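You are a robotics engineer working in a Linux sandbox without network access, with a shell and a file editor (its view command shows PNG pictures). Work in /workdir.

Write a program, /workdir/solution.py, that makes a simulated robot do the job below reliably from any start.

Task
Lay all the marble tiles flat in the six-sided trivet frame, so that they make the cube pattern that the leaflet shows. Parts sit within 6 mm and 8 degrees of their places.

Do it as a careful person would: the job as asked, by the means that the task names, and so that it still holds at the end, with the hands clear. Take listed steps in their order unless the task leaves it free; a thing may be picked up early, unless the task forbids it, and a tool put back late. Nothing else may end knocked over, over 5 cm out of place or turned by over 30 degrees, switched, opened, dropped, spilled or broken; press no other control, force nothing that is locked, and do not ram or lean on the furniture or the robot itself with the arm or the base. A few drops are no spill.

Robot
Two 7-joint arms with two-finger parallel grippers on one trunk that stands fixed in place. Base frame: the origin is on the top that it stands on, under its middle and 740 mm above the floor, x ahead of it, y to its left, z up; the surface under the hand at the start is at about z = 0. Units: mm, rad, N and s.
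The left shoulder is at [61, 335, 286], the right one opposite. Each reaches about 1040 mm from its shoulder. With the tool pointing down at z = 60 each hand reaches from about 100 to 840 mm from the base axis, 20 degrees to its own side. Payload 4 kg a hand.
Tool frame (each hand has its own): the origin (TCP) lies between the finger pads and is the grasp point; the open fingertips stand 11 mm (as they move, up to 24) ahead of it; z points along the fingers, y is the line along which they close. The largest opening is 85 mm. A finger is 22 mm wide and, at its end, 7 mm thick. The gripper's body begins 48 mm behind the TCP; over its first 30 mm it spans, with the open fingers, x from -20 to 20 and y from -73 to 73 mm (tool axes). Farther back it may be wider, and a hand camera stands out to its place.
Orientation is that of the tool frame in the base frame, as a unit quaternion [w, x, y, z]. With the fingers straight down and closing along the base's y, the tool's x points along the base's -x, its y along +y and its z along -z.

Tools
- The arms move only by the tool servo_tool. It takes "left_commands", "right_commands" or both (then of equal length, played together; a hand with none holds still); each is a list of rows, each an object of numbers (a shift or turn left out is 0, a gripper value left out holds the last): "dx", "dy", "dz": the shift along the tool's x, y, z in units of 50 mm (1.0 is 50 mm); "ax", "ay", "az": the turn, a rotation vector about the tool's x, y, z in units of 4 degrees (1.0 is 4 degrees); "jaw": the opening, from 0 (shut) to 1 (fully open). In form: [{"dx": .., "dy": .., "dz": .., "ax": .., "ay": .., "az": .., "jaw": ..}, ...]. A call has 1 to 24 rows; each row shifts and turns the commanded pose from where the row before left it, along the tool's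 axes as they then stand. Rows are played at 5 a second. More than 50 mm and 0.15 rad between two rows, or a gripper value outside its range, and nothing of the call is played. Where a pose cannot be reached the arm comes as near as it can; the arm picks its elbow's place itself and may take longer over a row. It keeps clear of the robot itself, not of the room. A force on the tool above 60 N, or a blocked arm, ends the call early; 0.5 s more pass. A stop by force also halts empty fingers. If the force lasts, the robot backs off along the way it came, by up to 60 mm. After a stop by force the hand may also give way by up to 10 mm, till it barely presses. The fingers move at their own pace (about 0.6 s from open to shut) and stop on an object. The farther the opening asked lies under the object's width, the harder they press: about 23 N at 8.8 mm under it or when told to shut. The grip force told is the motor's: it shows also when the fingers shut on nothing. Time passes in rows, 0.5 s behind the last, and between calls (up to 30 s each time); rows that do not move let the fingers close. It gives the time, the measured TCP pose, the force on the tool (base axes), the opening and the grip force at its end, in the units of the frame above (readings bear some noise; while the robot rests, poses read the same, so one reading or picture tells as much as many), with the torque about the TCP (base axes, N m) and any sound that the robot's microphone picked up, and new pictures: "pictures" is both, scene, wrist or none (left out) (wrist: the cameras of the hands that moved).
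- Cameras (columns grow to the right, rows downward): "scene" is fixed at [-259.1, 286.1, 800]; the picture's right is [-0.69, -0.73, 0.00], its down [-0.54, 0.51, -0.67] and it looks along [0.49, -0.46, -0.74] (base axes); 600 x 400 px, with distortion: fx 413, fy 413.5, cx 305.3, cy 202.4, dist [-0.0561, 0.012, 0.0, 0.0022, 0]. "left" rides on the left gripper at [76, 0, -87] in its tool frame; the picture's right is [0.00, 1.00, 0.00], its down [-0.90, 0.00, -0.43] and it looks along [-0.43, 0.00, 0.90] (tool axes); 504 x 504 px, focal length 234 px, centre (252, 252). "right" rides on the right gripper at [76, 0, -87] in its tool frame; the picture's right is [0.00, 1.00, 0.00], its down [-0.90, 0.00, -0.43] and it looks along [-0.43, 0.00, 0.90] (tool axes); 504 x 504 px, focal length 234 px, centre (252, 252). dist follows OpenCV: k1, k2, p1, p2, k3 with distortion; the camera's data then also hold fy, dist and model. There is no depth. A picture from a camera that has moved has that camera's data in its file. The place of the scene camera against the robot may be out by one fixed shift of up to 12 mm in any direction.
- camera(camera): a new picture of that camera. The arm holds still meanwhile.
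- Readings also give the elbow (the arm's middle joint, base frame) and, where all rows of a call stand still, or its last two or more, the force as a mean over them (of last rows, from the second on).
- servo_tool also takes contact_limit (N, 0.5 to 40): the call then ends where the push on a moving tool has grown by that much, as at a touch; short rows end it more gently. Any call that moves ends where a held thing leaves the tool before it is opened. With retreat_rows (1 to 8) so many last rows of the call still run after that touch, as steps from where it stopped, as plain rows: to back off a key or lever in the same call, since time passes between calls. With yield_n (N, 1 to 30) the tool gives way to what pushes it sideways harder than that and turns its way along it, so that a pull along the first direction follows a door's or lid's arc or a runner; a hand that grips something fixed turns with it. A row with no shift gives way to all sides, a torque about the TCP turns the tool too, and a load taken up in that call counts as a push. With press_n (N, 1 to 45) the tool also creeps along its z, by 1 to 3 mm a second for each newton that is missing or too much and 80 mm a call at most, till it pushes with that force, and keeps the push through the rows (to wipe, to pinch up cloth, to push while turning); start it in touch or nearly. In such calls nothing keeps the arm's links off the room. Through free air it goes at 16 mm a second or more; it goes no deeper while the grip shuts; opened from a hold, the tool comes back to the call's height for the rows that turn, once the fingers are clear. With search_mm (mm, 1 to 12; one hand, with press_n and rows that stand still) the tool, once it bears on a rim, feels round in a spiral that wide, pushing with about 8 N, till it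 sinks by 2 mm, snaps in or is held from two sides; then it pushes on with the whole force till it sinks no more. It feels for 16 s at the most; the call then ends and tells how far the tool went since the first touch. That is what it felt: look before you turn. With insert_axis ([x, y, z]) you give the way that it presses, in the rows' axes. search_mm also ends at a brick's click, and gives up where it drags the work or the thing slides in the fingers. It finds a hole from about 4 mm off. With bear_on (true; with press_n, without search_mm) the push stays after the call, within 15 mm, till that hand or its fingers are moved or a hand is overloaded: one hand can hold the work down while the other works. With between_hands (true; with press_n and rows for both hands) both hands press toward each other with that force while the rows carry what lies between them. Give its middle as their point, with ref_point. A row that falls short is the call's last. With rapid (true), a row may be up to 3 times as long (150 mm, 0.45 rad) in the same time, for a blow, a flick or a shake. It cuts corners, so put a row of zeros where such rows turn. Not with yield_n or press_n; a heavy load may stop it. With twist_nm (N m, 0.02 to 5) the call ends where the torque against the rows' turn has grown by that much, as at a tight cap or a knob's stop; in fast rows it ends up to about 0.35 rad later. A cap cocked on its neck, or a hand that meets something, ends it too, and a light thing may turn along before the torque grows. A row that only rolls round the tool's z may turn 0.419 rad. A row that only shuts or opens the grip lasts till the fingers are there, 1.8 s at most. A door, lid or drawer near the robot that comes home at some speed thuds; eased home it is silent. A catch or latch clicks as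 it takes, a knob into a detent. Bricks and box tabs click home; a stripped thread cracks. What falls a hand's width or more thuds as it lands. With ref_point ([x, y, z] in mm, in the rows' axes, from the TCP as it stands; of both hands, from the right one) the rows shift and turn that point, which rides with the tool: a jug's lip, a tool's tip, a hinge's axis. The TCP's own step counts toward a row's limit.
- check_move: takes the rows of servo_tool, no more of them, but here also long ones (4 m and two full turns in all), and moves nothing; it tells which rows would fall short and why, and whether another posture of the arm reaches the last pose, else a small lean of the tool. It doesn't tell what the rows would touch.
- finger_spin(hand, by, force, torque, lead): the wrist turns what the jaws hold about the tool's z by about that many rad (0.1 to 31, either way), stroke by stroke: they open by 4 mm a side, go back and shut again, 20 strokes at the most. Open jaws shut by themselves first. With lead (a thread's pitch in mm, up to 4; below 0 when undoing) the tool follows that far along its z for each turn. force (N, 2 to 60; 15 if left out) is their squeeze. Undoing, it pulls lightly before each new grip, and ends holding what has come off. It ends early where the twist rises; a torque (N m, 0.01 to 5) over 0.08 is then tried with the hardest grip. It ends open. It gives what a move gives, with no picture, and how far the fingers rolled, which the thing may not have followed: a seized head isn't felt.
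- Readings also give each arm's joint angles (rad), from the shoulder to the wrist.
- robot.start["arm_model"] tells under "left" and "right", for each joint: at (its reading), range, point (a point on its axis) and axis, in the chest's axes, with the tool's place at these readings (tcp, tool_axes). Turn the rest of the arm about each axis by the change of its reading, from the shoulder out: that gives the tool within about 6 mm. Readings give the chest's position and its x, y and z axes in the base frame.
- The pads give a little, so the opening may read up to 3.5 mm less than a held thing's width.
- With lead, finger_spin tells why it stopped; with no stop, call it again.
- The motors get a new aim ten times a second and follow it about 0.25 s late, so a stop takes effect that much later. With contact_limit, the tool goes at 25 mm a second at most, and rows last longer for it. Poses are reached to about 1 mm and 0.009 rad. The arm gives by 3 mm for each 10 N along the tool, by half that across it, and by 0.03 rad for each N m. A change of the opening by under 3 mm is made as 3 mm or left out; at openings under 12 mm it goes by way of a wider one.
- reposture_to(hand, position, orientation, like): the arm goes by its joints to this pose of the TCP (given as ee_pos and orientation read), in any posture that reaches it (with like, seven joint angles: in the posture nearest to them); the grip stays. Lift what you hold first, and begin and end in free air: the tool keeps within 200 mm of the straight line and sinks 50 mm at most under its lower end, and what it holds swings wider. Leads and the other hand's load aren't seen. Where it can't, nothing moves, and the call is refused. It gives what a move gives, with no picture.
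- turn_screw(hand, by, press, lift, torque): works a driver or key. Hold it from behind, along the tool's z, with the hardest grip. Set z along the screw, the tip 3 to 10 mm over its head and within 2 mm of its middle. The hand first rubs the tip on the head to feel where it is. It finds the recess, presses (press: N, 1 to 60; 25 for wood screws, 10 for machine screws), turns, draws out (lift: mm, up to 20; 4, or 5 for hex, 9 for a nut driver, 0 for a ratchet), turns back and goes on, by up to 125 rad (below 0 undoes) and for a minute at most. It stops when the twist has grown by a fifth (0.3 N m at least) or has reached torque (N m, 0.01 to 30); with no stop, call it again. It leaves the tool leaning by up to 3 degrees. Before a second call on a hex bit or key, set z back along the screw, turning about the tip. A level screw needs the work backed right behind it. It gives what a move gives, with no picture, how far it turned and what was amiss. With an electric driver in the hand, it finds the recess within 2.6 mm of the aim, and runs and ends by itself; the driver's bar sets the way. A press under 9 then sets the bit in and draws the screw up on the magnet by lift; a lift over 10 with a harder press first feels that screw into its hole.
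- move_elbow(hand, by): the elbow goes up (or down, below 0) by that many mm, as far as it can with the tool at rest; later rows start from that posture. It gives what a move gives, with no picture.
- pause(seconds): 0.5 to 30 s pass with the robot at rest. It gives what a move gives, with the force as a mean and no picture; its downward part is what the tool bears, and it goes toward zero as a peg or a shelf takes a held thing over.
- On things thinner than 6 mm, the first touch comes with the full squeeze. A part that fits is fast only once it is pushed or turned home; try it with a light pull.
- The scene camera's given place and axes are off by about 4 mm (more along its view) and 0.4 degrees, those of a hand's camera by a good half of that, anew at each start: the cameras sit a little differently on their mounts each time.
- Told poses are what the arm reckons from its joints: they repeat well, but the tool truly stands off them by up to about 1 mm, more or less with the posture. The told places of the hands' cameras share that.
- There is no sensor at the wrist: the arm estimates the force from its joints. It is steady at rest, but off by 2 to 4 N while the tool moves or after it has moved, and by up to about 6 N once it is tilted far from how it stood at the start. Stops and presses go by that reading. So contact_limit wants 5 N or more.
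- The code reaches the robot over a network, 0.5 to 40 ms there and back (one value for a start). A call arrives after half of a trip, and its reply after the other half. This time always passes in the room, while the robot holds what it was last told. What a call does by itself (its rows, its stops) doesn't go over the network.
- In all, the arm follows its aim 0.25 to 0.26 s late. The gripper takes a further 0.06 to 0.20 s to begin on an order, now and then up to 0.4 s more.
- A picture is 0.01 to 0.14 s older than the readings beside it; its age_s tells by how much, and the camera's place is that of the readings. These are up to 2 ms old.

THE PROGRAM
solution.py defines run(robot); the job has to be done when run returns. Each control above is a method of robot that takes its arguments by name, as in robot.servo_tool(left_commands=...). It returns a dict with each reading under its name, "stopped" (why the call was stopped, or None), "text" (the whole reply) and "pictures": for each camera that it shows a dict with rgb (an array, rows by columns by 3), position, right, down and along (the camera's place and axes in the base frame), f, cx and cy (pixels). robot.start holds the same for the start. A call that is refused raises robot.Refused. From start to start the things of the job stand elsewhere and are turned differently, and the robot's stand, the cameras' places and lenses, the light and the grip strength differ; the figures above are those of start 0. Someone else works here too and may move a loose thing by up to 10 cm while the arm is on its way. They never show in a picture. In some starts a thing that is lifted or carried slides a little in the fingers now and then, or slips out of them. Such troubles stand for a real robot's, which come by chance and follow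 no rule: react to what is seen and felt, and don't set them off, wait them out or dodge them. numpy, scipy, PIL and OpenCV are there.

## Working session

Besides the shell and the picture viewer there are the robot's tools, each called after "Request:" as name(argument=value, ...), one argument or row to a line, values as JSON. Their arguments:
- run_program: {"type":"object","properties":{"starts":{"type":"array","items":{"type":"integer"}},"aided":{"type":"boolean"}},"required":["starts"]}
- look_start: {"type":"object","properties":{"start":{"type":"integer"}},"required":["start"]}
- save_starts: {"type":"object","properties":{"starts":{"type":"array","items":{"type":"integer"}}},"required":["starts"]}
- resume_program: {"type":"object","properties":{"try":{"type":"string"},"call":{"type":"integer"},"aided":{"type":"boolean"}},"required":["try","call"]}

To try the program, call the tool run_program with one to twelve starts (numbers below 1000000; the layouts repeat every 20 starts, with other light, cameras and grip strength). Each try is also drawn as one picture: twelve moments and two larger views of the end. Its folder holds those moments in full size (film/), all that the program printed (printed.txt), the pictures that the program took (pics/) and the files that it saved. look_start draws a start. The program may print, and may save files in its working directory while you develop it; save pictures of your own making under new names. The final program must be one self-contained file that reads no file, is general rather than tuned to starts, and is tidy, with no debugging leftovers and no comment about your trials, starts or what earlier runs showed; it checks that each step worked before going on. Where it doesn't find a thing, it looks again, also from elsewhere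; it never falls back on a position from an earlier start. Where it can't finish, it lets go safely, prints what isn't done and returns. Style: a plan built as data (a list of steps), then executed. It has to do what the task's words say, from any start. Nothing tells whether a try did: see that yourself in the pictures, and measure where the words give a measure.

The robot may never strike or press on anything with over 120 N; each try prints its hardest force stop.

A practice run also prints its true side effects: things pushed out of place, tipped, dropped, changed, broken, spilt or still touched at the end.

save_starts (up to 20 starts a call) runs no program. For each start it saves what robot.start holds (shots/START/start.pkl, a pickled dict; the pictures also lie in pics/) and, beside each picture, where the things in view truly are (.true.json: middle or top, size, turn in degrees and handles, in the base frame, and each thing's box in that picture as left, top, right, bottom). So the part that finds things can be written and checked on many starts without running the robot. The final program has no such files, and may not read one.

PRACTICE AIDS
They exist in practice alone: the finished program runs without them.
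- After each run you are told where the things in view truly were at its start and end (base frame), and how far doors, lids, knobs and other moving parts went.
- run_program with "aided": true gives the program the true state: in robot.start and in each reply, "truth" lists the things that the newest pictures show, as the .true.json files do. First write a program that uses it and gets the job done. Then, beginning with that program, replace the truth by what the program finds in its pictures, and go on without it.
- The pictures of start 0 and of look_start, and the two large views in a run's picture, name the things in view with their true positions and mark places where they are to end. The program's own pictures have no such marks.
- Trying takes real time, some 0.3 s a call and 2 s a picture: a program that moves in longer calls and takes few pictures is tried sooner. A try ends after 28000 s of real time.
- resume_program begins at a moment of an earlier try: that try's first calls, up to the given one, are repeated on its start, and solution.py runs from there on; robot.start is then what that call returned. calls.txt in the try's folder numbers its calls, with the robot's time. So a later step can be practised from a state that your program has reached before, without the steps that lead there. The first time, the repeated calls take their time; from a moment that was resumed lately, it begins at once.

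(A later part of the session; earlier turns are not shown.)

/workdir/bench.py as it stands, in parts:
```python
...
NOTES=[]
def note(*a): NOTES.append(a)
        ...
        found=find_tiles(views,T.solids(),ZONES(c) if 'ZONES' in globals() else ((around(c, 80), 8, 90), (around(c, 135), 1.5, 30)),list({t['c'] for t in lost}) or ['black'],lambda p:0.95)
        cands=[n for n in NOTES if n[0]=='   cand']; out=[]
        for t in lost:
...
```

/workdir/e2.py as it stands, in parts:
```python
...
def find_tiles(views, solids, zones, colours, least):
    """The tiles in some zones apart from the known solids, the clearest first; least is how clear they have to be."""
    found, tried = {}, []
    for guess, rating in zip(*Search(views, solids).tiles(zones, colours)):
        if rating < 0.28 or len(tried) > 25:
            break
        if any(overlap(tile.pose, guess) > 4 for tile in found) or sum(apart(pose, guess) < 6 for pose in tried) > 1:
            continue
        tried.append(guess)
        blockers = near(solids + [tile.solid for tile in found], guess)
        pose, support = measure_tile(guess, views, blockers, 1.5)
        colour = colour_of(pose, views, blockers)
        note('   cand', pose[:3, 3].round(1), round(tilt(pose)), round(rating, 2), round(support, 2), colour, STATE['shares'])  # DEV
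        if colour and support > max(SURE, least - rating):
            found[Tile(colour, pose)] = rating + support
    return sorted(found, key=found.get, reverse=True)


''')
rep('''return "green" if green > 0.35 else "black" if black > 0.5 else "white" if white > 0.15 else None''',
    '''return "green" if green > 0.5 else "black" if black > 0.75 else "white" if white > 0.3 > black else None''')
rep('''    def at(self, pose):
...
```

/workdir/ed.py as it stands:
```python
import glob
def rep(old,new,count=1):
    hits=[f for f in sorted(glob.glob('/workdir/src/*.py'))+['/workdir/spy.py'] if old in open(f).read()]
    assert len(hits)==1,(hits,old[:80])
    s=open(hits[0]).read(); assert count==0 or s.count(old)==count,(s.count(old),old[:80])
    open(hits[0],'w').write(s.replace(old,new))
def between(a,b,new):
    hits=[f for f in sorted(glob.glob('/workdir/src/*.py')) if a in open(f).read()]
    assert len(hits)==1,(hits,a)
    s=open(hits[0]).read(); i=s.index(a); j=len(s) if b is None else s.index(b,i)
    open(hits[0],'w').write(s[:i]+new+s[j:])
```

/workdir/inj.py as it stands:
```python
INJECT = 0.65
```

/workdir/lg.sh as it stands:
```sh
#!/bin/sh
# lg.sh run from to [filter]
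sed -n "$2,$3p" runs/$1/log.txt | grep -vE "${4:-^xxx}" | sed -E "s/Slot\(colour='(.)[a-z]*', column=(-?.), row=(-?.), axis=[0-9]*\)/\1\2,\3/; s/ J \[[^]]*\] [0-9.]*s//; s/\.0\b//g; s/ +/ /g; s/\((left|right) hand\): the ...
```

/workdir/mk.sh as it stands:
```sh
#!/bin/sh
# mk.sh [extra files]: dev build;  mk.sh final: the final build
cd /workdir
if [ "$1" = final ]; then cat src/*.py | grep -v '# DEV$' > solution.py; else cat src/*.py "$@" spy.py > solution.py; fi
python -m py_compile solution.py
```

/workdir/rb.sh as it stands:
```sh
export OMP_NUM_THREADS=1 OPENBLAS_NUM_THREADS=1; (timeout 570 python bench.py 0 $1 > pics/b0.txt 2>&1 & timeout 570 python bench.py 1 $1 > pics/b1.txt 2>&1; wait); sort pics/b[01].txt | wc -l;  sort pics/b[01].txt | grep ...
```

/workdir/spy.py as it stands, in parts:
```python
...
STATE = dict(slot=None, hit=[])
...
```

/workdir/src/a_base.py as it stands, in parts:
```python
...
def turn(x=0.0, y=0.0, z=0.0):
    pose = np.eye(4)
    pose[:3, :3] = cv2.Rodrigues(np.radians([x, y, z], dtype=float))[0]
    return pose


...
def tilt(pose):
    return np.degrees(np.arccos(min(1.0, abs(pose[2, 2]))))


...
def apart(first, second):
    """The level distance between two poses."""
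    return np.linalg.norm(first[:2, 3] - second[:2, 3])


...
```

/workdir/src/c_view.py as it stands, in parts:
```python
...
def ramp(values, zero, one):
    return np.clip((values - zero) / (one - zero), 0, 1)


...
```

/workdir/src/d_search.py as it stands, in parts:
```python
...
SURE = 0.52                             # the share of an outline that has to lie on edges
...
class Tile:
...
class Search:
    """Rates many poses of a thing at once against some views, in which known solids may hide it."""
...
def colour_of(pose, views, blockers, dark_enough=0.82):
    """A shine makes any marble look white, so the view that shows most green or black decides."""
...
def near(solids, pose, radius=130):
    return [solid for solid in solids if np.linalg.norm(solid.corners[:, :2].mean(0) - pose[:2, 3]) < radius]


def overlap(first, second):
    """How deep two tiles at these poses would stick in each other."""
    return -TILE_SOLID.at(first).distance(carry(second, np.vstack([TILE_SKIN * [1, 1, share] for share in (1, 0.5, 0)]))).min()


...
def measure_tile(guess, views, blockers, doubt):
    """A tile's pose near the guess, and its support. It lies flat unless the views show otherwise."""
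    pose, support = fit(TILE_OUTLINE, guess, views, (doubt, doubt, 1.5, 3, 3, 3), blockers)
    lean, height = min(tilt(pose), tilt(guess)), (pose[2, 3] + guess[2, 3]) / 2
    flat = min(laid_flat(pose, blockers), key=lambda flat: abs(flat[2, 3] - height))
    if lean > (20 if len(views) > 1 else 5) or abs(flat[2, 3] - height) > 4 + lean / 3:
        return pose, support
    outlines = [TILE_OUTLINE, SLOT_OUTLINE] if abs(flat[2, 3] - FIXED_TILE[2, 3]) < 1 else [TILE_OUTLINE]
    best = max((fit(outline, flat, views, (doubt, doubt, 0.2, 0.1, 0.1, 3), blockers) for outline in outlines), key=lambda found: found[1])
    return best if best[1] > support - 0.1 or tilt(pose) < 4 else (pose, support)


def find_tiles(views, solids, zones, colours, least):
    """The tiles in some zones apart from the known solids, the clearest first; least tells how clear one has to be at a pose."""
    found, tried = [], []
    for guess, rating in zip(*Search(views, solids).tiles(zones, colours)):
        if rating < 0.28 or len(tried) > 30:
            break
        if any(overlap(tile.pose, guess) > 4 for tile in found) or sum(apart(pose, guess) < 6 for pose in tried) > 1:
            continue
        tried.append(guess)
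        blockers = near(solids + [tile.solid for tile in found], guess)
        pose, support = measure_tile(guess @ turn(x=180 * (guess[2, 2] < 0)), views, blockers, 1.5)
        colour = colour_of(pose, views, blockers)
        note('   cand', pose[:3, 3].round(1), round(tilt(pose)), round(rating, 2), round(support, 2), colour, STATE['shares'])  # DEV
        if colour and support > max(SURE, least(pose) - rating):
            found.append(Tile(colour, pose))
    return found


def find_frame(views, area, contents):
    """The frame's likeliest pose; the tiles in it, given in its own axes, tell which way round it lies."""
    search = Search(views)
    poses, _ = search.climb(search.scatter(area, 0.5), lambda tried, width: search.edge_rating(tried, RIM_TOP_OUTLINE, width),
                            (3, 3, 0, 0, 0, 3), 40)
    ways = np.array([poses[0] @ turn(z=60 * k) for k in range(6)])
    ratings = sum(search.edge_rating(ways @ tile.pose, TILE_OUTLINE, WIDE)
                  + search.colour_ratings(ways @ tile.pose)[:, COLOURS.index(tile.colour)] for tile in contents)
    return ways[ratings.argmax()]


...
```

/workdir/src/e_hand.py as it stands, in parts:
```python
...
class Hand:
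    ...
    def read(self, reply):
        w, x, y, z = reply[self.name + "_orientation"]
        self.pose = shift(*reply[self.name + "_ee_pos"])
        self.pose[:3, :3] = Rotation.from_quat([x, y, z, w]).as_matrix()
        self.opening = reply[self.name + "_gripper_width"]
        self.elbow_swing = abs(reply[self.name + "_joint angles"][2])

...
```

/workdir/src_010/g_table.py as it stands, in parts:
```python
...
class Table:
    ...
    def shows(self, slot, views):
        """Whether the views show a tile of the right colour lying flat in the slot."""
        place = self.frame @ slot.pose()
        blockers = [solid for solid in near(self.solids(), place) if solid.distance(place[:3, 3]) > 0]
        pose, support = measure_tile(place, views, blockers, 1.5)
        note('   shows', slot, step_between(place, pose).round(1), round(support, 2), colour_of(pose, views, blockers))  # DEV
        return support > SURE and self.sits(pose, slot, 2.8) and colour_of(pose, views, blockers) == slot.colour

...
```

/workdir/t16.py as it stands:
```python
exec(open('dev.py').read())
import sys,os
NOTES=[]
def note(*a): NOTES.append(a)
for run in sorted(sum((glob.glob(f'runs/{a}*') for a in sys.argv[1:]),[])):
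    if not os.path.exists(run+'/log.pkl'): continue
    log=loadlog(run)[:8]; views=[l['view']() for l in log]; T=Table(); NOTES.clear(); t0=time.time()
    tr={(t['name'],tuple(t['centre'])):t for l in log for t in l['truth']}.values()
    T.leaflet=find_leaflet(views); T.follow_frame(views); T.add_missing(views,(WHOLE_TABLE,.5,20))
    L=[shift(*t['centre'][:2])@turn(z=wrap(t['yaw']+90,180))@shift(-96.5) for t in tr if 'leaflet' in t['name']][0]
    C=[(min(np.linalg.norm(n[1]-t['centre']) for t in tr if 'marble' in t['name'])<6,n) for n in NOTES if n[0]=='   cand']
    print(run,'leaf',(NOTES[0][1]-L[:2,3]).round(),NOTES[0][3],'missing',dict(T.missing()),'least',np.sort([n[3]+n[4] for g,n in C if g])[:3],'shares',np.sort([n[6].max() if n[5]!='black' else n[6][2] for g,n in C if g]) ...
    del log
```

```bash
cd /workdir && cat > e6.py <<'E'
from ed import *
rep('best[1] > support - 0.1 or tilt(pose) < 4','best[1] > support - 0.1 * ramp(lean, 18, 4) or tilt(pose) < 4')
between('    found, tried = [], []','def find_frame','''    found, tried = {}, []
    for guess, rating in zip(*Search(views, solids).tiles(zones, colours)):
        if rating < 0.28 or len(tried) > 70:
            break
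        if sum(np.linalg.norm((guess - pose)[:3, 3]) < 8 for pose in tried) < 2:
            tried.append(guess)
            pose, support = measure_tile(guess @ turn(x=180 * (guess[2, 2] < 0)), views, near(solids, guess), 1.5)
            colour = colour_of(pose, views, near(solids, guess))
            support + rating > 0.9 and note('   cand', pose[:3, 3].round(1), round(tilt(pose)), round(rating, 2), round(support, 2), colour, STATE['shares'])  # DEV
            if colour and support > max(SURE, least(pose) - rating):
                found[Tile(colour, pose)] = rating + support - least(pose)
    tiles = []
    for tile in sorted(found, key=found.get, reverse=True):
        if all(apart(other.pose, tile.pose) > 25 and overlap(other.pose, tile.pose) < 4 for other in tiles):
            tiles.append(tile)
    return tiles


''')
E
python e6.py; python - <<'E'
s=open('/workdir/bench.py').read()
s=s.replace("cands=[n for n in NOTES if n[0]=='   cand'];","cands=[next(n for n in NOTES if n[0]=='   cand' and np.abs(n[1]-t.pose[:3,3]).max()<.06) for t in found];")
open('/workdir/bench.py','w').write(s)
E
sh rb.sh 011; export OMP_NUM_THREADS=1 OPENBLAS_NUM_THREADS=1; (python t16.py 009 011 & python t16.py 010 006_start1; wait) | cut -c1-75
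```

```text
69
011_start10_055 | F0.79 | MISS white z9 t0 d10 f105
011_start10_059 | F0.77 | MISS white z9 t0 d10 f105
011_start12_094 | F0.68 | ok green z32 t14 d4 f78 -> e0.5 t14 r0.56 s0.8 green | PH#1 [300. 71. 41.] t0 r0.41 s0.57 green (([0. , 0.57, 0.13]),)
011_start4_147 | F0.75 | ok black z41 t0 d102 f55 -> e0.9 t0 r0.47 s0.73 black | PH#1 [342. 74. 35.] t9 r0.35 s0.6 black (([0.35, 0.13, 1. ]),)
011_start5_057 | F0.76 | ok green z19 t43 d84 f110 -> e0.3 t44 r0.50 s0.75 green | PH#1 [208. 42. 34.] t9 r0.35 s0.61 green (([0.41, 1. , 0. ]),)
011_start9_054 | F0.77 | ok white z23 t27 d41 f105 -> e0.7 t26 r0.55 s0.83 white | PH#1 [416. 223. 36.] t19 r0.47 s0.53 white (([0.97, 0. , 0. ]),)
011_start9_081 | F0.73 | ok green z19 t90 d50 f129 -> e0.4 t88 r0.49 s0.72 green | ok black z13 t14 d74 f110 -> e0.3 t10 r0.59 s0.79 black | PH#0 [359. 89. 45.] t12 r0.54 s0.95 black (([0., 0., 1.]),)
011_start9_161 | F0.78 | ok green z23 t0 d2 f68 -> e1.9 t0 r0.63 s0.81 green | PH#1 [363. -27. 41.] t0 r0.46 s0.58 green (([0.11, 0.83, 0.08]),)
runs/006_start11 leaf [ 2. -0.] 0.88 missing {} least [1.12 1.14 1.15] shar
runs/009_start0 leaf [-1.  1.] 0.76 missing {} least [1.13 1.14 1.14] share
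runs/006_start14 leaf [0. 0.] 0.82 missing {} least [1.09 1.19 1.19] shares
runs/009_start1 leaf [ 1. -0.] 0.73 missing {} least [1.24 1.25 1.25] share
runs/006_start18 leaf [2. 1.] 0.85 missing {} least [1.23 1.23 1.25] shares
runs/009_start3 leaf [0. 0.] 0.73 missing {} least [1.24 1.24 1.29] shares 
runs/010_start2 leaf [0. 1.] 0.74 missing {} least [1.19 1.19 1.25] shares 
runs/009_start8 leaf [1. 2.] 0.91 missing {} least [1.21 1.3  1.31] shares 
runs/010_start3 leaf [-1.  0.] 0.73 missing {} least [1.2  1.21 1.24] share
runs/011_start10 leaf [ 1. -1.] 0.82 missing {} least [1.25 1.25 1.29] shar
runs/010_start4 leaf [-2.  1.] 0.82 missing {} least [1.12 1.17 1.18] share
runs/011_start12 leaf [ 2. -2.] 0.96 missing {} least [1.22 1.22 1.24] shar
runs/010_start5 leaf [-1.  0.] 0.78 missing {} least [1.27 1.27 1.27] share
runs/011_start2 leaf [0. 1.] 0.92 missing {} least [1.23 1.24 1.29] shares 
runs/010_start6 leaf [-1. -0.] 0.92 missing {} least [1.31 1.31 1.35] share
runs/011_start4 leaf [-2.  2.] 0.77 missing {} least [1.13 1.14 1.22] share
runs/010_start7 leaf [ 1. -1.] 0.61 missing {} least [1.11 1.11 1.11] share
runs/011_start5 leaf [-0.  1.] 0.84 missing {} least [1.21 1.21 1.22] share
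runs/011_start9 leaf [ 1. -1.] 0.74 missing {} least [1.23 1.23 1.31] share
```

```bash
cd /workdir && sh rb.sh '0?[09]'; ./mk.sh inj.py
```

```text
90
010_start3_020 | F0.72 | MISS black z41 t0 d8 f22 -> e1.0 t0 r0.34 s0.65 black(([0.05, 0. , 0.96]),)
010_start3_024 | F0.74 | MISS black z41 t0 d8 f22 -> e0.9 t0 r0.33 s0.69 black(([0. , 0. , 0.93]),)
010_start3_058 | F0.73 | ok white z17 t0 d31 f191 -> e0.8 t0 r0.56 s0.75 white | PH#1 [318. 214. 26.] t2 r0.42 s0.57 white (([1., 0., 0.]),)
010_start3_120 | F0.74 | ok black z19 t90 d34 f111 -> e1.1 t90 r0.44 s0.75 black | PH#1 [238. 7. 40.] t11 r0.37 s0.62 black (([0. , 0.01, 1. ]),)
010_start3_143 | F0.79 | ok black z19 t90 d52 f124 -> e0.7 t88 r0.43 s0.74 black | PH#1 [237. 3. 41.] t0 r0.38 s0.57 black (([0. , 0.31, 0.9 ]),)
010_start3_178 | F0.74 | MISS black z19 t90 d125 f124 | PH#0 [234. 2. 37.] t5 r0.32 s0.65 black (([0.23, 0.13, 0.86]),)
010_start4_142 | F0.79 | ok green z19 t90 d8 f106 -> e0.4 t88 r0.43 s0.75 green | PH#1 [270. -7. 36.] t6 r0.39 s0.57 green (([0. , 1. , 0.07]),)
010_start4_146 | F0.79 | ok green z19 t90 d8 f106 -> e0.7 t89 r0.46 s0.78 green | PH#1 [266. -2. 35.] t6 r0.38 s0.58 green (([0., 1., 0.]),)
010_start4_236 | F0.77 | ok green z19 t90 d16 f105 -> e0.6 t88 r0.40 s0.71 green | PH#1 [271. -2. 32.] t4 r0.40 s0.61 green (([0.13, 1. , 0. ]),)
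010_start4_281 | F0.75 | ok green z23 t0 d0 f65 -> e1.9 t0 r0.65 s0.71 green | PH#1 [272. 2. 42.] t8 r0.37 s0.58 green (([0., 1., 0.]),)
010_start4_421 | F0.72 | MISS green z19 t90 d105 f105
```

Request:
run_program(
  starts=[22,24,25,29,13,15],
  aided=true,
)

```text
start 22: the program ran to its end; ended at 701 s after 441 calls; force stops 0; side effects: none; picture: runs/012_start22/film.png
truly, at the start (base frame, mm): trivet frame middle [345.0, 80.0, 16.0], turned -84.0 degrees; white marble tile middle [347.0, 382.0, 17.0], turned -87.0 degrees; white marble tile middle [344.0, 272.0, 17.0], turned -88.0 degrees; white marble tile middle [419.0, 270.0, 17.0], turned -92.0 degrees; green marble tile middle [275.0, 418.0, 17.0], turned -75.0 degrees; green marble tile middle [249.0, -134.0, 17.0], turned 177.0 degrees; green marble tile middle [264.0, -214.0, 17.0], turned -93.0 degrees; green marble tile middle [446.0, 368.0, 17.0], turned 26.0 degrees; black marble tile middle [339.0, -214.0, 17.0], turned -90.0 degrees; black marble tile middle [262.0, 246.0, 17.0], turned -76.0 degrees; black marble tile middle [422.0, -194.0, 17.0], turned -80.0 degrees; black marble tile middle [366.0, -105.0, 17.0], turned 22.0 degrees; second tile board middle [339.0, -159.0, 4.0], turned -90.0 degrees; first tile board middle [345.0, 327.0, 4.0], turned -92.0 degrees; trivet leaflet middle [617.0, 109.0, 133.0], turned -87.0 degrees
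truly, at the end (base frame, mm): trivet frame middle [345.0, 80.0, 16.0], turned -84.0 degrees; white marble tile middle [351.0, 43.0, 23.0], turned -84.0 degrees; white marble tile middle [342.0, 118.0, 23.0], turned -83.0 degrees; white marble tile middle [279.0, 73.0, 23.0], turned 96.0 degrees; green marble tile middle [315.0, 57.0, 23.0], turned -143.0 degrees; green marble tile middle [305.0, 135.0, 23.0], turned -144.0 degrees; green marble tile middle [385.0, 26.0, 23.0], turned -144.0 degrees; green marble tile middle [377.0, 103.0, 23.0], turned -144.0 degrees; black marble tile middle [381.0, 65.0, 23.0], turned -24.0 degrees; black marble tile middle [318.0, 18.0, 23.0], turned -23.0 degrees; black marble tile middle [310.0, 97.0, 23.0], turned -23.0 degrees; black marble tile middle [373.0, 141.0, 23.0], turned -24.0 degrees; first tile board middle [345.0, 327.0, 4.0], turned -92.0 degrees; second tile board middle [339.0, -159.0, 4.0], turned -90.0 degrees
All tiles lie in the frame in the cube pattern.

start 24: the program ran to its end; ended at 586 s after 387 calls; force stops 0; side effects: none; picture: runs/012_start24/film.png
truly, at the start (base frame, mm): trivet frame middle [325.0, 37.0, 16.0], turned 3.0 degrees; white marble tile middle [285.0, 307.0, 17.0], turned 92.0 degrees; white marble tile middle [276.0, 208.0, 17.0], turned 97.0 degrees; white marble tile middle [370.0, 210.0, 17.0], turned -90.0 degrees; green marble tile middle [220.0, 320.0, 17.0], turned -93.0 degrees; green marble tile middle [200.0, -110.0, 17.0], turned 17.0 degrees; green marble tile middle [370.0, 320.0, 17.0], turned -91.0 degrees; black marble tile middle [343.0, -271.0, 17.0], turned 37.0 degrees; black marble tile middle [185.0, 243.0, 17.0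], turned -171.0 degrees; black marble tile middle [295.0, -150.0, 17.0], turned -83.0 degrees; black marble tile middle [370.0, -150.0, 17.0], turned -86.0 degrees; trivet leaflet middle [564.0, 57.0, 133.0], turned -92.0 degrees; second tile board middle [295.0, -205.0, 4.0], turned -90.0 degrees; first tile board middle [295.0, 265.0, 4.0], turned -90.0 degrees
truly, at the end (base frame, mm): trivet frame middle [325.0, 37.0, 16.0], turned 3.0 degrees; white marble tile middle [328.0, -30.0, 23.0], turned 2.0 degrees; white marble tile middle [363.0, 40.0, 23.0], turned 2.0 degrees; white marble tile middle [286.0, 36.0, 23.0], turned -177.0 degrees; green marble tile middle [268.0, 1.0, 23.0], turned -58.0 degrees; green marble tile middle [381.0, 73.0, 23.0], turned -58.0 degrees; green marble tile middle [346.0, 4.0, 23.0], turned 122.0 degrees; green marble tile middle [304.0, 70.0, 23.0], turned -58.0 degrees; black marble tile middle [307.0, 3.0, 23.0], turned 63.0 degrees; black marble tile middle [385.0, 7.0, 23.0], turned -117.0 degrees; black marble tile middle [265.0, 68.0, 23.0], turned -118.0 degrees; black marble tile middle [342.0, 72.0, 23.0], turned -117.0 degrees; first tile board middle [295.0, 265.0, 4.0], turned -90.0 degrees; second tile board middle [295.0, -205.0, 4.0], turned -90.0 degrees
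All tiles lie in the frame in the cube pattern.

start 25: the program crashed; ended at 797 s after 480 calls; force stops 0; side effects: none; picture: runs/012_start25/film.png
truly, at the start (base frame, mm): trivet frame middle [189.0, 75.0, 16.0], turned 178.0 degrees; white marble tile middle [245.0, 370.0, 17.0], turned -85.0 degrees; white marble tile middle [245.0, 260.0, 17.0], turned -86.0 degrees; white marble tile middle [320.0, 260.0, 17.0], turned -90.0 degrees; green marble tile middle [170.0, 370.0, 17.0], turned -93.0 degrees; green marble tile middle [166.0, -120.0, 17.0], turned -22.0 degrees; green marble tile middle [158.0, -233.0, 17.0], turned -83.0 degrees; green marble tile middle [332.0, 398.0, 17.0], turned 118.0 degrees; black marble tile middle [249.0, -183.0, 17.0], turned 83.0 degrees; black marble tile middle [170.0, 260.0, 17.0], turned -89.0 degrees; black marble tile middle [343.0, -193.0, 17.0], turned -7.0 degrees; black marble tile middle [320.0, -100.0, 17.0], turned -86.0 degrees; trivet leaflet middle [533.0, 152.0, 133.0], turned -97.0 degrees; second tile board middle [245.0, -155.0, 4.0], turned -90.0 degrees; first tile board middle [245.0, 315.0, 4.0], turned -90.0 degrees
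truly, at the end (base frame, mm): trivet frame middle [189.0, 75.0, 16.0], turned 178.0 degrees; white marble tile middle [191.0, 142.0, 23.0], turned -1.0 degrees; white marble tile middle [228.0, 71.0, 23.0], turned -2.0 degrees; white marble tile middle [150.0, 76.0, 23.0], turned -3.0 degrees; green marble tile middle [130.0, 44.0, 23.0], turned 118.0 degrees; green marble tile middle [208.0, 39.0, 23.0], turned -62.0 degrees; green marble tile middle [171.0, 107.0, 23.0], turned -63.0 degrees; green marble tile middle [249.0, 108.0, 23.0], turned 118.0 degrees; black marble tile middle [169.0, 42.0, 23.0], turned 56.0 degrees; black marble tile middle [210.0, 105.0, 23.0], turned 58.0 degrees; black marble tile middle [247.0, 38.0, 23.0], turned 58.0 degrees; black marble tile middle [133.0, 111.0, 23.0], turned 57.0 degrees; first tile board middle [245.0, 315.0, 4.0], turned -90.0 degrees; second tile board middle [245.0, -155.0, 4.0], turned -90.0 degrees; trivet leaflet middle [533.0, 152.0, 133.0], turned -97.0 degrees
Traceback (most recent call last):
  File "solution.py", line 1417, in run
    step.act()
    ~~~~~~~~^^
  File "solution.py", line 1371, in fill
    self.pick(tile, grip)
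    ~~~~~~~~~^^^^^^^^^^^^
  File "solution.py", line 1163, in pick
    raise Mishap("the fingers didn't close on two sides of the tile")
<run_path>.Mishap: the fingers didn't close on two sides of the tile

During handling of the above exception, another exception occurred:

Traceback (most recent call last):
  File "solution.py", line 1481, in run
    try: _run(Spy(robot))
         ~~~~^^^^^^^^^^^^
  File "solution.py", line 1420, in run
    note('MISHAP', step.name, trouble)  # DEV
    ~~~~^^^^^^^^^^^^^^^^^^^^^^^^^^^^^^
  File "solution.py", line 1438, in note
    if STATE['bad'] > 11: raise RuntimeError('too many mishaps')
                          ^^^^^^^^^^^^^^^^^^^^^^^^^^^^^^^^^^^^^^
RuntimeError: too many mishaps

start 29: the program ran to its end; ended at 828 s after 496 calls; force stops 0; side effects: none; picture: runs/012_start29/film.png
truly, at the start (base frame, mm): trivet frame middle [330.0, 30.0, 16.0], turned -90.0 degrees; white marble tile middle [343.0, 334.0, 17.0], turned -84.0 degrees; white marble tile middle [330.0, 247.0, 17.0], turned 92.0 degrees; white marble tile middle [420.0, 226.0, 17.0], turned -89.0 degrees; green marble tile middle [272.0, 374.0, 17.0], turned -75.0 degrees; green marble tile middle [244.0, -115.0, 17.0], turned -37.0 degrees; green marble tile middle [288.0, -319.0, 17.0], turned -43.0 degrees; green marble tile middle [446.0, 320.0, 17.0], turned 6.0 degrees; black marble tile middle [394.0, -291.0, 17.0], turned 60.0 degrees; black marble tile middle [269.0, 263.0, 17.0], turned -91.0 degrees; black marble tile middle [322.0, -225.0, 17.0], turned 91.0 degrees; black marble tile middle [418.0, -151.0, 17.0], turned -85.0 degrees; first tile board middle [344.0, 279.0, 4.0], turned -89.0 degrees; trivet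 leaflet middle [594.0, 37.0, 133.0], turned -96.0 degrees; second tile board middle [344.0, -207.0, 4.0], turned -89.0 degrees
truly, at the end (base frame, mm): trivet frame middle [330.0, 30.0, 16.0], turned -90.0 degrees; white marble tile middle [331.0, -9.0, 23.0], turned -90.0 degrees; white marble tile middle [330.0, 69.0, 23.0], turned 90.0 degrees; white marble tile middle [262.0, 31.0, 23.0], turned -90.0 degrees; green marble tile middle [296.0, 88.0, 23.0], turned -150.0 degrees; green marble tile middle [364.0, -28.0, 23.0], turned -149.0 degrees; green marble tile middle [296.0, 11.0, 23.0], turned 30.0 degrees; green marble tile middle [364.0, 50.0, 23.0], turned 30.0 degrees; black marble tile middle [296.0, -28.0, 23.0], turned 149.0 degrees; black marble tile middle [297.0, 49.0, 23.0], turned -30.0 degrees; black marble tile middle [363.0, 12.0, 23.0], turned 150.0 degrees; black marble tile middle [363.0, 89.0, 23.0], turned -30.0 degrees; first tile board middle [344.0, 279.0, 4.0], turned -89.0 degrees; second tile board middle [344.0, -207.0, 4.0], turned -89.0 degrees
All tiles lie in the frame in the cube pattern.

start 13: the program ran to its end; ended at 502 s after 336 calls; force stops 0; side effects: none; picture: runs/012_start13/film.png
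truly, at the start (base frame, mm): trivet frame middle [280.0, 30.0, 16.0], turned -90.0 degrees; white marble tile middle [297.0, 321.0, 17.0], turned -85.0 degrees; white marble tile middle [298.0, 211.0, 17.0], turned -85.0 degrees; white marble tile middle [373.0, 212.0, 17.0], turned -90.0 degrees; green marble tile middle [222.0, 321.0, 17.0], turned -92.0 degrees; green marble tile middle [186.0, -122.0, 17.0], turned 134.0 degrees; green marble tile middle [189.0, -232.0, 17.0], turned -35.0 degrees; green marble tile middle [378.0, 362.0, 17.0], turned -154.0 degrees; black marble tile middle [281.0, -253.0, 17.0], turned -87.0 degrees; black marble tile middle [216.0, 234.0, 17.0], turned 12.0 degrees; black marble tile middle [301.0, -140.0, 17.0], turned -134.0 degrees; black marble tile middle [363.0, -273.0, 17.0], turned -56.0 degrees; trivet leaflet middle [558.0, 67.0, 133.0], turned -98.0 degrees; second tile board middle [278.0, -198.0, 4.0], turned -87.0 degrees; first tile board middle [298.0, 266.0, 4.0], turned -89.0 degrees
truly, at the end (base frame, mm): trivet frame middle [280.0, 30.0, 16.0], turned -90.0 degrees; white marble tile middle [213.0, 30.0, 23.0], turned -89.0 degrees; white marble tile middle [280.0, 69.0, 23.0], turned -90.0 degrees; white marble tile middle [281.0, -9.0, 23.0], turned -90.0 degrees; green marble tile middle [247.0, 11.0, 23.0], turned -150.0 degrees; green marble tile middle [245.0, 88.0, 23.0], turned -150.0 degrees; green marble tile middle [314.0, -28.0, 23.0], turned -150.0 degrees; green marble tile middle [314.0, 49.0, 23.0], turned -149.0 degrees; black marble tile middle [313.0, 11.0, 23.0], turned -30.0 degrees; black marble tile middle [247.0, 49.0, 23.0], turned -29.0 degrees; black marble tile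 middle [313.0, 88.0, 23.0], turned 150.0 degrees; black marble tile middle [247.0, -28.0, 23.0], turned -30.0 degrees; first tile board middle [298.0, 266.0, 4.0], turned -89.0 degrees; second tile board middle [278.0, -198.0, 4.0], turned -87.0 degrees
All tiles lie in the frame in the cube pattern.

start 15: the program ran to its end; ended at 582 s after 370 calls; force stops 0; side effects: none; picture: runs/012_start15/film.png
truly, at the start (base frame, mm): trivet frame middle [244.0, 29.0, 16.0], turned -87.0 degrees; white marble tile middle [245.0, 320.0, 17.0], turned -86.0 degrees; white marble tile middle [245.0, 210.0, 17.0], turned -86.0 degrees; white marble tile middle [320.0, 210.0, 17.0], turned -90.0 degrees; green marble tile middle [170.0, 320.0, 17.0], turned -93.0 degrees; green marble tile middle [165.0, -167.0, 17.0], turned -142.0 degrees; green marble tile middle [319.0, -299.0, 17.0], turned -57.0 degrees; green marble tile middle [320.0, 320.0, 17.0], turned -91.0 degrees; black marble tile middle [239.0, -314.0, 17.0], turned 78.0 degrees; black marble tile middle [157.0, 178.0, 17.0], turned -106.0 degrees; black marble tile middle [246.0, -149.0, 17.0], turned -83.0 degrees; black marble tile middle [321.0, -149.0, 17.0], turned -85.0 degrees; trivet leaflet middle [532.0, 82.0, 133.0], turned -91.0 degrees; first tile board middle [245.0, 265.0, 4.0], turned -90.0 degrees; second tile board middle [247.0, -204.0, 4.0], turned -90.0 degrees
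truly, at the end (base frame, mm): trivet frame middle [244.0, 29.0, 16.0], turned -87.0 degrees; white marble tile middle [178.0, 25.0, 23.0], turned -86.0 degrees; white marble tile middle [249.0, -9.0, 23.0], turned -87.0 degrees; white marble tile middle [243.0, 67.0, 23.0], turned -87.0 degrees; green marble tile middle [215.0, 7.0, 23.0], turned 33.0 degrees; green marble tile middle [208.0, 86.0, 23.0], turned -147.0 degrees; green marble tile middle [277.0, 51.0, 23.0], turned 33.0 degrees; green marble tile middle [282.0, -27.0, 23.0], turned 34.0 degrees; black marble tile middle [213.0, -31.0, 23.0], turned 153.0 degrees; black marble tile middle [211.0, 46.0, 23.0], turned -27.0 degrees; black marble tile middle [279.0, 13.0, 23.0], turned -27.0 degrees; black marble tile middle [273.0, 90.0, 23.0], turned -27.0 degrees; first tile board middle [245.0, 265.0, 4.0], turned -90.0 degrees; second tile board middle [247.0, -204.0, 4.0], turned -90.0 degrees
All tiles lie in the frame in the cube pattern.
```

```bash
cd /workdir; python ev.py 012 6
```

```text
012_start13 |inj |6 |slips |0 |  [375]g1,-1: P INJ P89 put P 
012_start15 |inj |6 |slips |0 |  [158]g3,1: P INJ P89 put P  |  [299]b-1,-1: P INJ push P  |  [551]w0,-2: P INJ P21 put P
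012_start22 |inj |10 |slips |3 |  [52]b-3,1: P !gone P INJ P slip P slip P  |  [285]g3,1: push P slip P INJ P14  |  [657]b3,-1: P18 INJ P  |  [725]w0,-2: P89 put INJ P
012_start24 |inj |8 |slips |0 |  [245]w-2,0: P INJ P41 put P  |  [500]g1,-1: P17 put P INJ P13  |  [604]w0,-2: push P
012_start25 |inj |8 |slips |0 |  [108]g-1,1: P INJ push P  |  [232]g3,1: P INJ P put P  |  [464]g1,-1: P !lay tile 9 (green) row 7 steps farther than a row can P INJ P put P  |  [580]b3,-1: P89 put P INJ P  |  [682]w0,-2: P INJ push !nogrip !nogrip !nogrip P8 !width P9 !width
012_start29 |inj |10 |slips |0 |  [52]b-3,1: P INJ P4 !width  |  [155]b1,1: P INJ P63 put P  |  [280]w-2,0: P !gone P INJ P26  |  [508]g1,-1: P INJ P90 put P  |  [602]b3,-1: P INJ P89 put P  |  [697]w0,-2: P89 put INJ survey P90 put P
```

```bash
cd /workdir && ./lg.sh 012_start25 464 480 ' pic [0-9]+$' | head -14; echo; ./lg.sh 012_start25 700 900 ' pic [0-9]+$|^   #[0-9]+ [lr] |shows.* 0\.[789][0-9]* [wgb]|check every|frame support' | awk '!/cand/||++n<=2{print} !/cand/{n=0}' | head -60
```

```text
FILL g1,-1
 #266 r 451.8 [259.8 -550.4 190.6] F [-0.6 0.3 0.3] w 85.2
 #267 check every row is in reach
PICK green [ 70.5 -17.4 9. ] tilt 0 left cost 1.3 open 54 lean 12 True
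MISHAP lay tile 9 (green) row 7 steps farther than a row can; nothing moved
look around [ 70. -17.]
 #268 l 457.5 [202.9 -121.3 222.5] F [0.1 -1.9 -2.2] w 85.2
 #270 l 458.3 [193.7 -85.1 233.5] F [-2.5 -1.6 0] w 85.2
 #272 l 461 [209.3 82.1 233.9] F [0.7 -4.4 -0.1] w 85.2
 #274 l 463.4 [180.3 104.4 233.4] F [0 -2.2 -0.1] w 85.2
 frame support 0.75
 shows green [ 70. -17. 9.] [-0.1 1.1 -0.1 -0. 0. 0.4] 0.81 green [0. 1. 0.]
stock 8 [('green' [69 -18 9])] Counter()

 cand [192.7 145.9 34.3] 34 0.58 0.85 white [1. 0. 0.]
 cand [192.8 145.9 34.3] 34 0.58 0.85 white [1. 0. 0.]
stock 10 [('white' [193 146 34])] Counter()
FILL w0,-2
PUSH [192.7 145.9 34.3] [-12. 13.1 -3.2 -0. 0. -0. ]
look around [193. 146.]
 #420 pic 123 ('white' [189 144 28] -5 17)
 cand [188.6 143.5 28.6] 17 0.57 0.75 white [1. 0. 0.]
 cand [188.4 143.3 28.2] 15 0.56 0.75 white [1. 0. 0.]
stock 10 [('white' [189 144 29])] Counter()
FILL w0,-2
MISHAP lay tile 11 (white) no white tile can be gripped
look around [189. 144.]
 cand [188.5 143.3 28.5] 16 0.57 0.77 white [1. 0. 0.]
 cand [188.6 143.3 28.6] 16 0.57 0.77 white [1. 0. 0.]
stock 10 [('white' [189 143 29])] Counter()
FILL w0,-2
MISHAP lay tile 11 (white) no white tile can be gripped
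look around [189. 143.]
 cand [188.7 143.5 28.4] 17 0.65 0.8 white [0.99 0. 0. ]
 cand [188.6 143.5 28.3] 17 0.65 0.8 white [0.99 0. 0. ]
stock 10 [('white' [189 144 28])] Counter()
FILL w0,-2
MISHAP lay tile 11 (white) no white tile can be gripped
look around [189. 144.]
 cand [188.9 143.5 28.7] 17 0.62 0.78 white [1. 0. 0.]
 cand [188.9 143.5 28.7] 17 0.62 0.78 white [1. 0. 0.]
stock 10 [('white' [195 2 53])] Counter()
FILL w0,-2
PICK white [194.7 1.5 53.3] tilt 8 right cost 0.9 open 54 lean 2 True
 confirm [ -1.9 -10.4 -2.2 1.7 5.4 -0.7] 0.61
 confirm [ 3.7 1.5 1.3 0.3 3.2 -0.2] 0.51
MISHAP lay tile 11 (white) the fingers didn't close on two sides of the tile
look around [195. 2.]
 cand [187.5 143.1 34.5] 9 0.54 0.64 white [1. 0. 0.]
 cand [189.6 143.3 37.9] 14 0.49 0.65 white [1. 0. 0.]
stock 10 [('white' [187 143 34])] Counter()
FILL w0,-2
PICK white [187.5 143.1 34.5] tilt 9 right cost 0.8 open 54 lean 0 True
 confirm [2.3 1.8 1.3 4.4 5. 3.2] 0.85
 confirm [ 0.6 0.4 -1.6 6.5 0.9 0.8] 0.79
MISHAP lay tile 11 (white) the fingers didn't close on two sides of the tile
```

```bash
cd /workdir && cat > lh.sh <<'E'
./lg.sh $1 $2 $3 ' pic [0-9]+$|^   #[0-9]+ [lr] .*w 8[45]|shows.* 0\.[789][0-9]* [wgb]|check every|frame support 0.[6789]' | awk '!/cand/||++n<=2{print} !/cand/{n=0}'
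E
sh lh.sh 012_start29 62 115 | head -40; sh lh.sh 012_start29 705 770 | head -24; sh lh.sh 012_start25 250 275 | head
```

```text
 #32 r 70.8 [418.6 -150.8 42.3] F [1.8 -0.1 -0.8] w 38
 #33 r 74 [363.8 91.8 73.4] F [0.4 -1.2 -1] w 38
 #34 pic 10 ('black' [364 92 48] -30 0)
 held [0.86 0.87 0.88] [0.1 0. 0. ] [ 0.3 -0.4 -0.1] 0
INJECTED
 #35 r 75 [363.8 91.9 73.6] F [0.3 -0.9 -0.2] w 0
MISHAP lay tile 1 (black) the tile slipped out of the fingers
look around [364. 92.]
 #36 r 76.8 [363.7 92.2 110.1] F [2.2 -0.8 -2.5] w 56
 #38 pic 11 ('black' [363 87 23] -30 0)
 cand [363.6 89.7 29.3] 4 0.54 0.63 black [0.22 0. 1. ]
 cand [363.6 89.7 29.3] 5 0.54 0.63 black [0.22 0. 1. ]
 shows black [364. 90. 29.] [ 0. -0. 0. -0.7 -0. 0.1] 0.63 black [0.22 0. 1. ]
stock 0 [('white' [419 226 17]) ('black' [364 90 29])] Counter()
FILL b-3,1
PICK black [363.6 89.6 29.3] tilt 4 right cost 0.1 open 54 lean 0 True
 #46 r 99 [361.2 87.6 115.2] F [0.6 -3 1.1] w 54
 confirm [ 2.3 -0.9 0.7 -0.4 0.2 -2.6] 0.93
 #48 r 100.2 [363.4 85.3 75.5] F [0.6 -1.1 1.1] w 54
 #49 r 101.7 [364.7 86.6 55.6] F [2.3 -1.3 2.3] w 54
 confirm [ 1.2 0.2 -1.8 0.4 -1.4 0.8] 0.89
 #51 r 103.8 [364.7 86.6 55.8] F [2.4 -0.8 2.5] w 0
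 #52 r 105 [364.4 85.6 55.9] F [1.3 -1.1 -0.2] w 54.8
MISHAP lay tile 1 (black) the fingers didn't close on two sides of the tile
look around [364. 90.]
 #53 r 106.8 [363.7 84.2 110.1] F [-0.3 0.9 -2.5] w 54.8
 #55 pic 17 ('black' [363 89 23] -30 0)
 cand [363.4 89.3 22.9] 0 0.53 0.67 black [0. 0. 1.]
 cand [363.4 89.3 22.9] 0 0.52 0.67 black [0. 0. 1.]
 shows black [363. 89. 23.] [-0. -0. -0. 0. 0. -0.] 0.67 black [0. 0. 1.]
stock 1 [('white' [419 226 17])] Counter()
FILL g-1,1
 #404 l 655.3 [392.2 137.3 61.9] F [-0.7 -0.4 0.8] w 48
 #405 l 656.9 [395.6 129.3 44.7] F [-0.3 0.5 1.1] w 48
 confirm [ 1.6 0.3 -0.5 0.9 0.7 1.1] 0.87
 #407 l 658.3 [395.7 129.4 45] F [-0.3 1 1] w 38.5
PUT DOWN [ 343. -131. 52.] 40
INJECTED
 #409 l 661.9 [385.3 78.2 93.3] F [-0.4 0.9 -0.3] w 0
MISHAP lay tile 11 (white) the tile slipped out of the fingers
look around [389. 67.]
 #410 l 663.6 [381.7 87.7 115.7] F [0.2 0.2 -1.3] w 55.2
 #412 pic 135 ('white' [391 64 51] -82 90)
 cand [390.1 64.7 50.7] 90 0.32 0.69 white [0.86 0. 0.01]
 cand [390.1 64.8 50.8] 90 0.31 0.69 white [0.49 0. 0. ]
 shows black [362. 90. 23.] [ 1.2 -0.4 0.1 0. -0. 1.8] 0.69 black [0.09 0. 0.97]
stock 10 [] Counter({'white': 1})
look around [389. 67.]
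 shows green [364. 52. 23.] [-0. -0.1 -0.1 -0. 0. 0.2] 0.67 green [0.24 0.94 0.01]
 shows black [362. 89. 23.] [-2.1 0.6 -0.1 -0. -0. 1.4] 0.68 black [0.18 0. 0.97]
stock 10 [] Counter({'white': 1})
 leaflet [499. 47.] -5.8 0.89
 cand [390.5 64. 49.9] 90 0.37 0.7 white [0.93 0. 0. ]
MISHAP lay tile 4 (green) the tile slipped out of the fingers
look around [130. 9.]
 #144 l 255.9 [139 2.9 109.7] F [-0.7 -2.7 1.4] w 55.2
 #146 pic 43 ('green' [70 -18 9] -75 180)
 cand [ 70.5 -17.4 9. ] 0 0.62 0.85 green [0. 1. 0.]
 cand [ 70.5 -17.3 9. ] 0 0.62 0.85 green [0. 1. 0.]
stock 4 [('green' [70 -17 9])] Counter()
FILL g3,1
 #154 check right hand would fall short: row 11 12 13 14 15 16 17 18 (row 11: the arm would meet the robot's body; short by 42 mm and 0.087 rad; anoth
 #155 check right hand would fall short: row 8 9 10 11 12 13 14 15 16 (row 8: the arm would meet the robot's body; short by 42 mm and 0.087 rad; anoth
```

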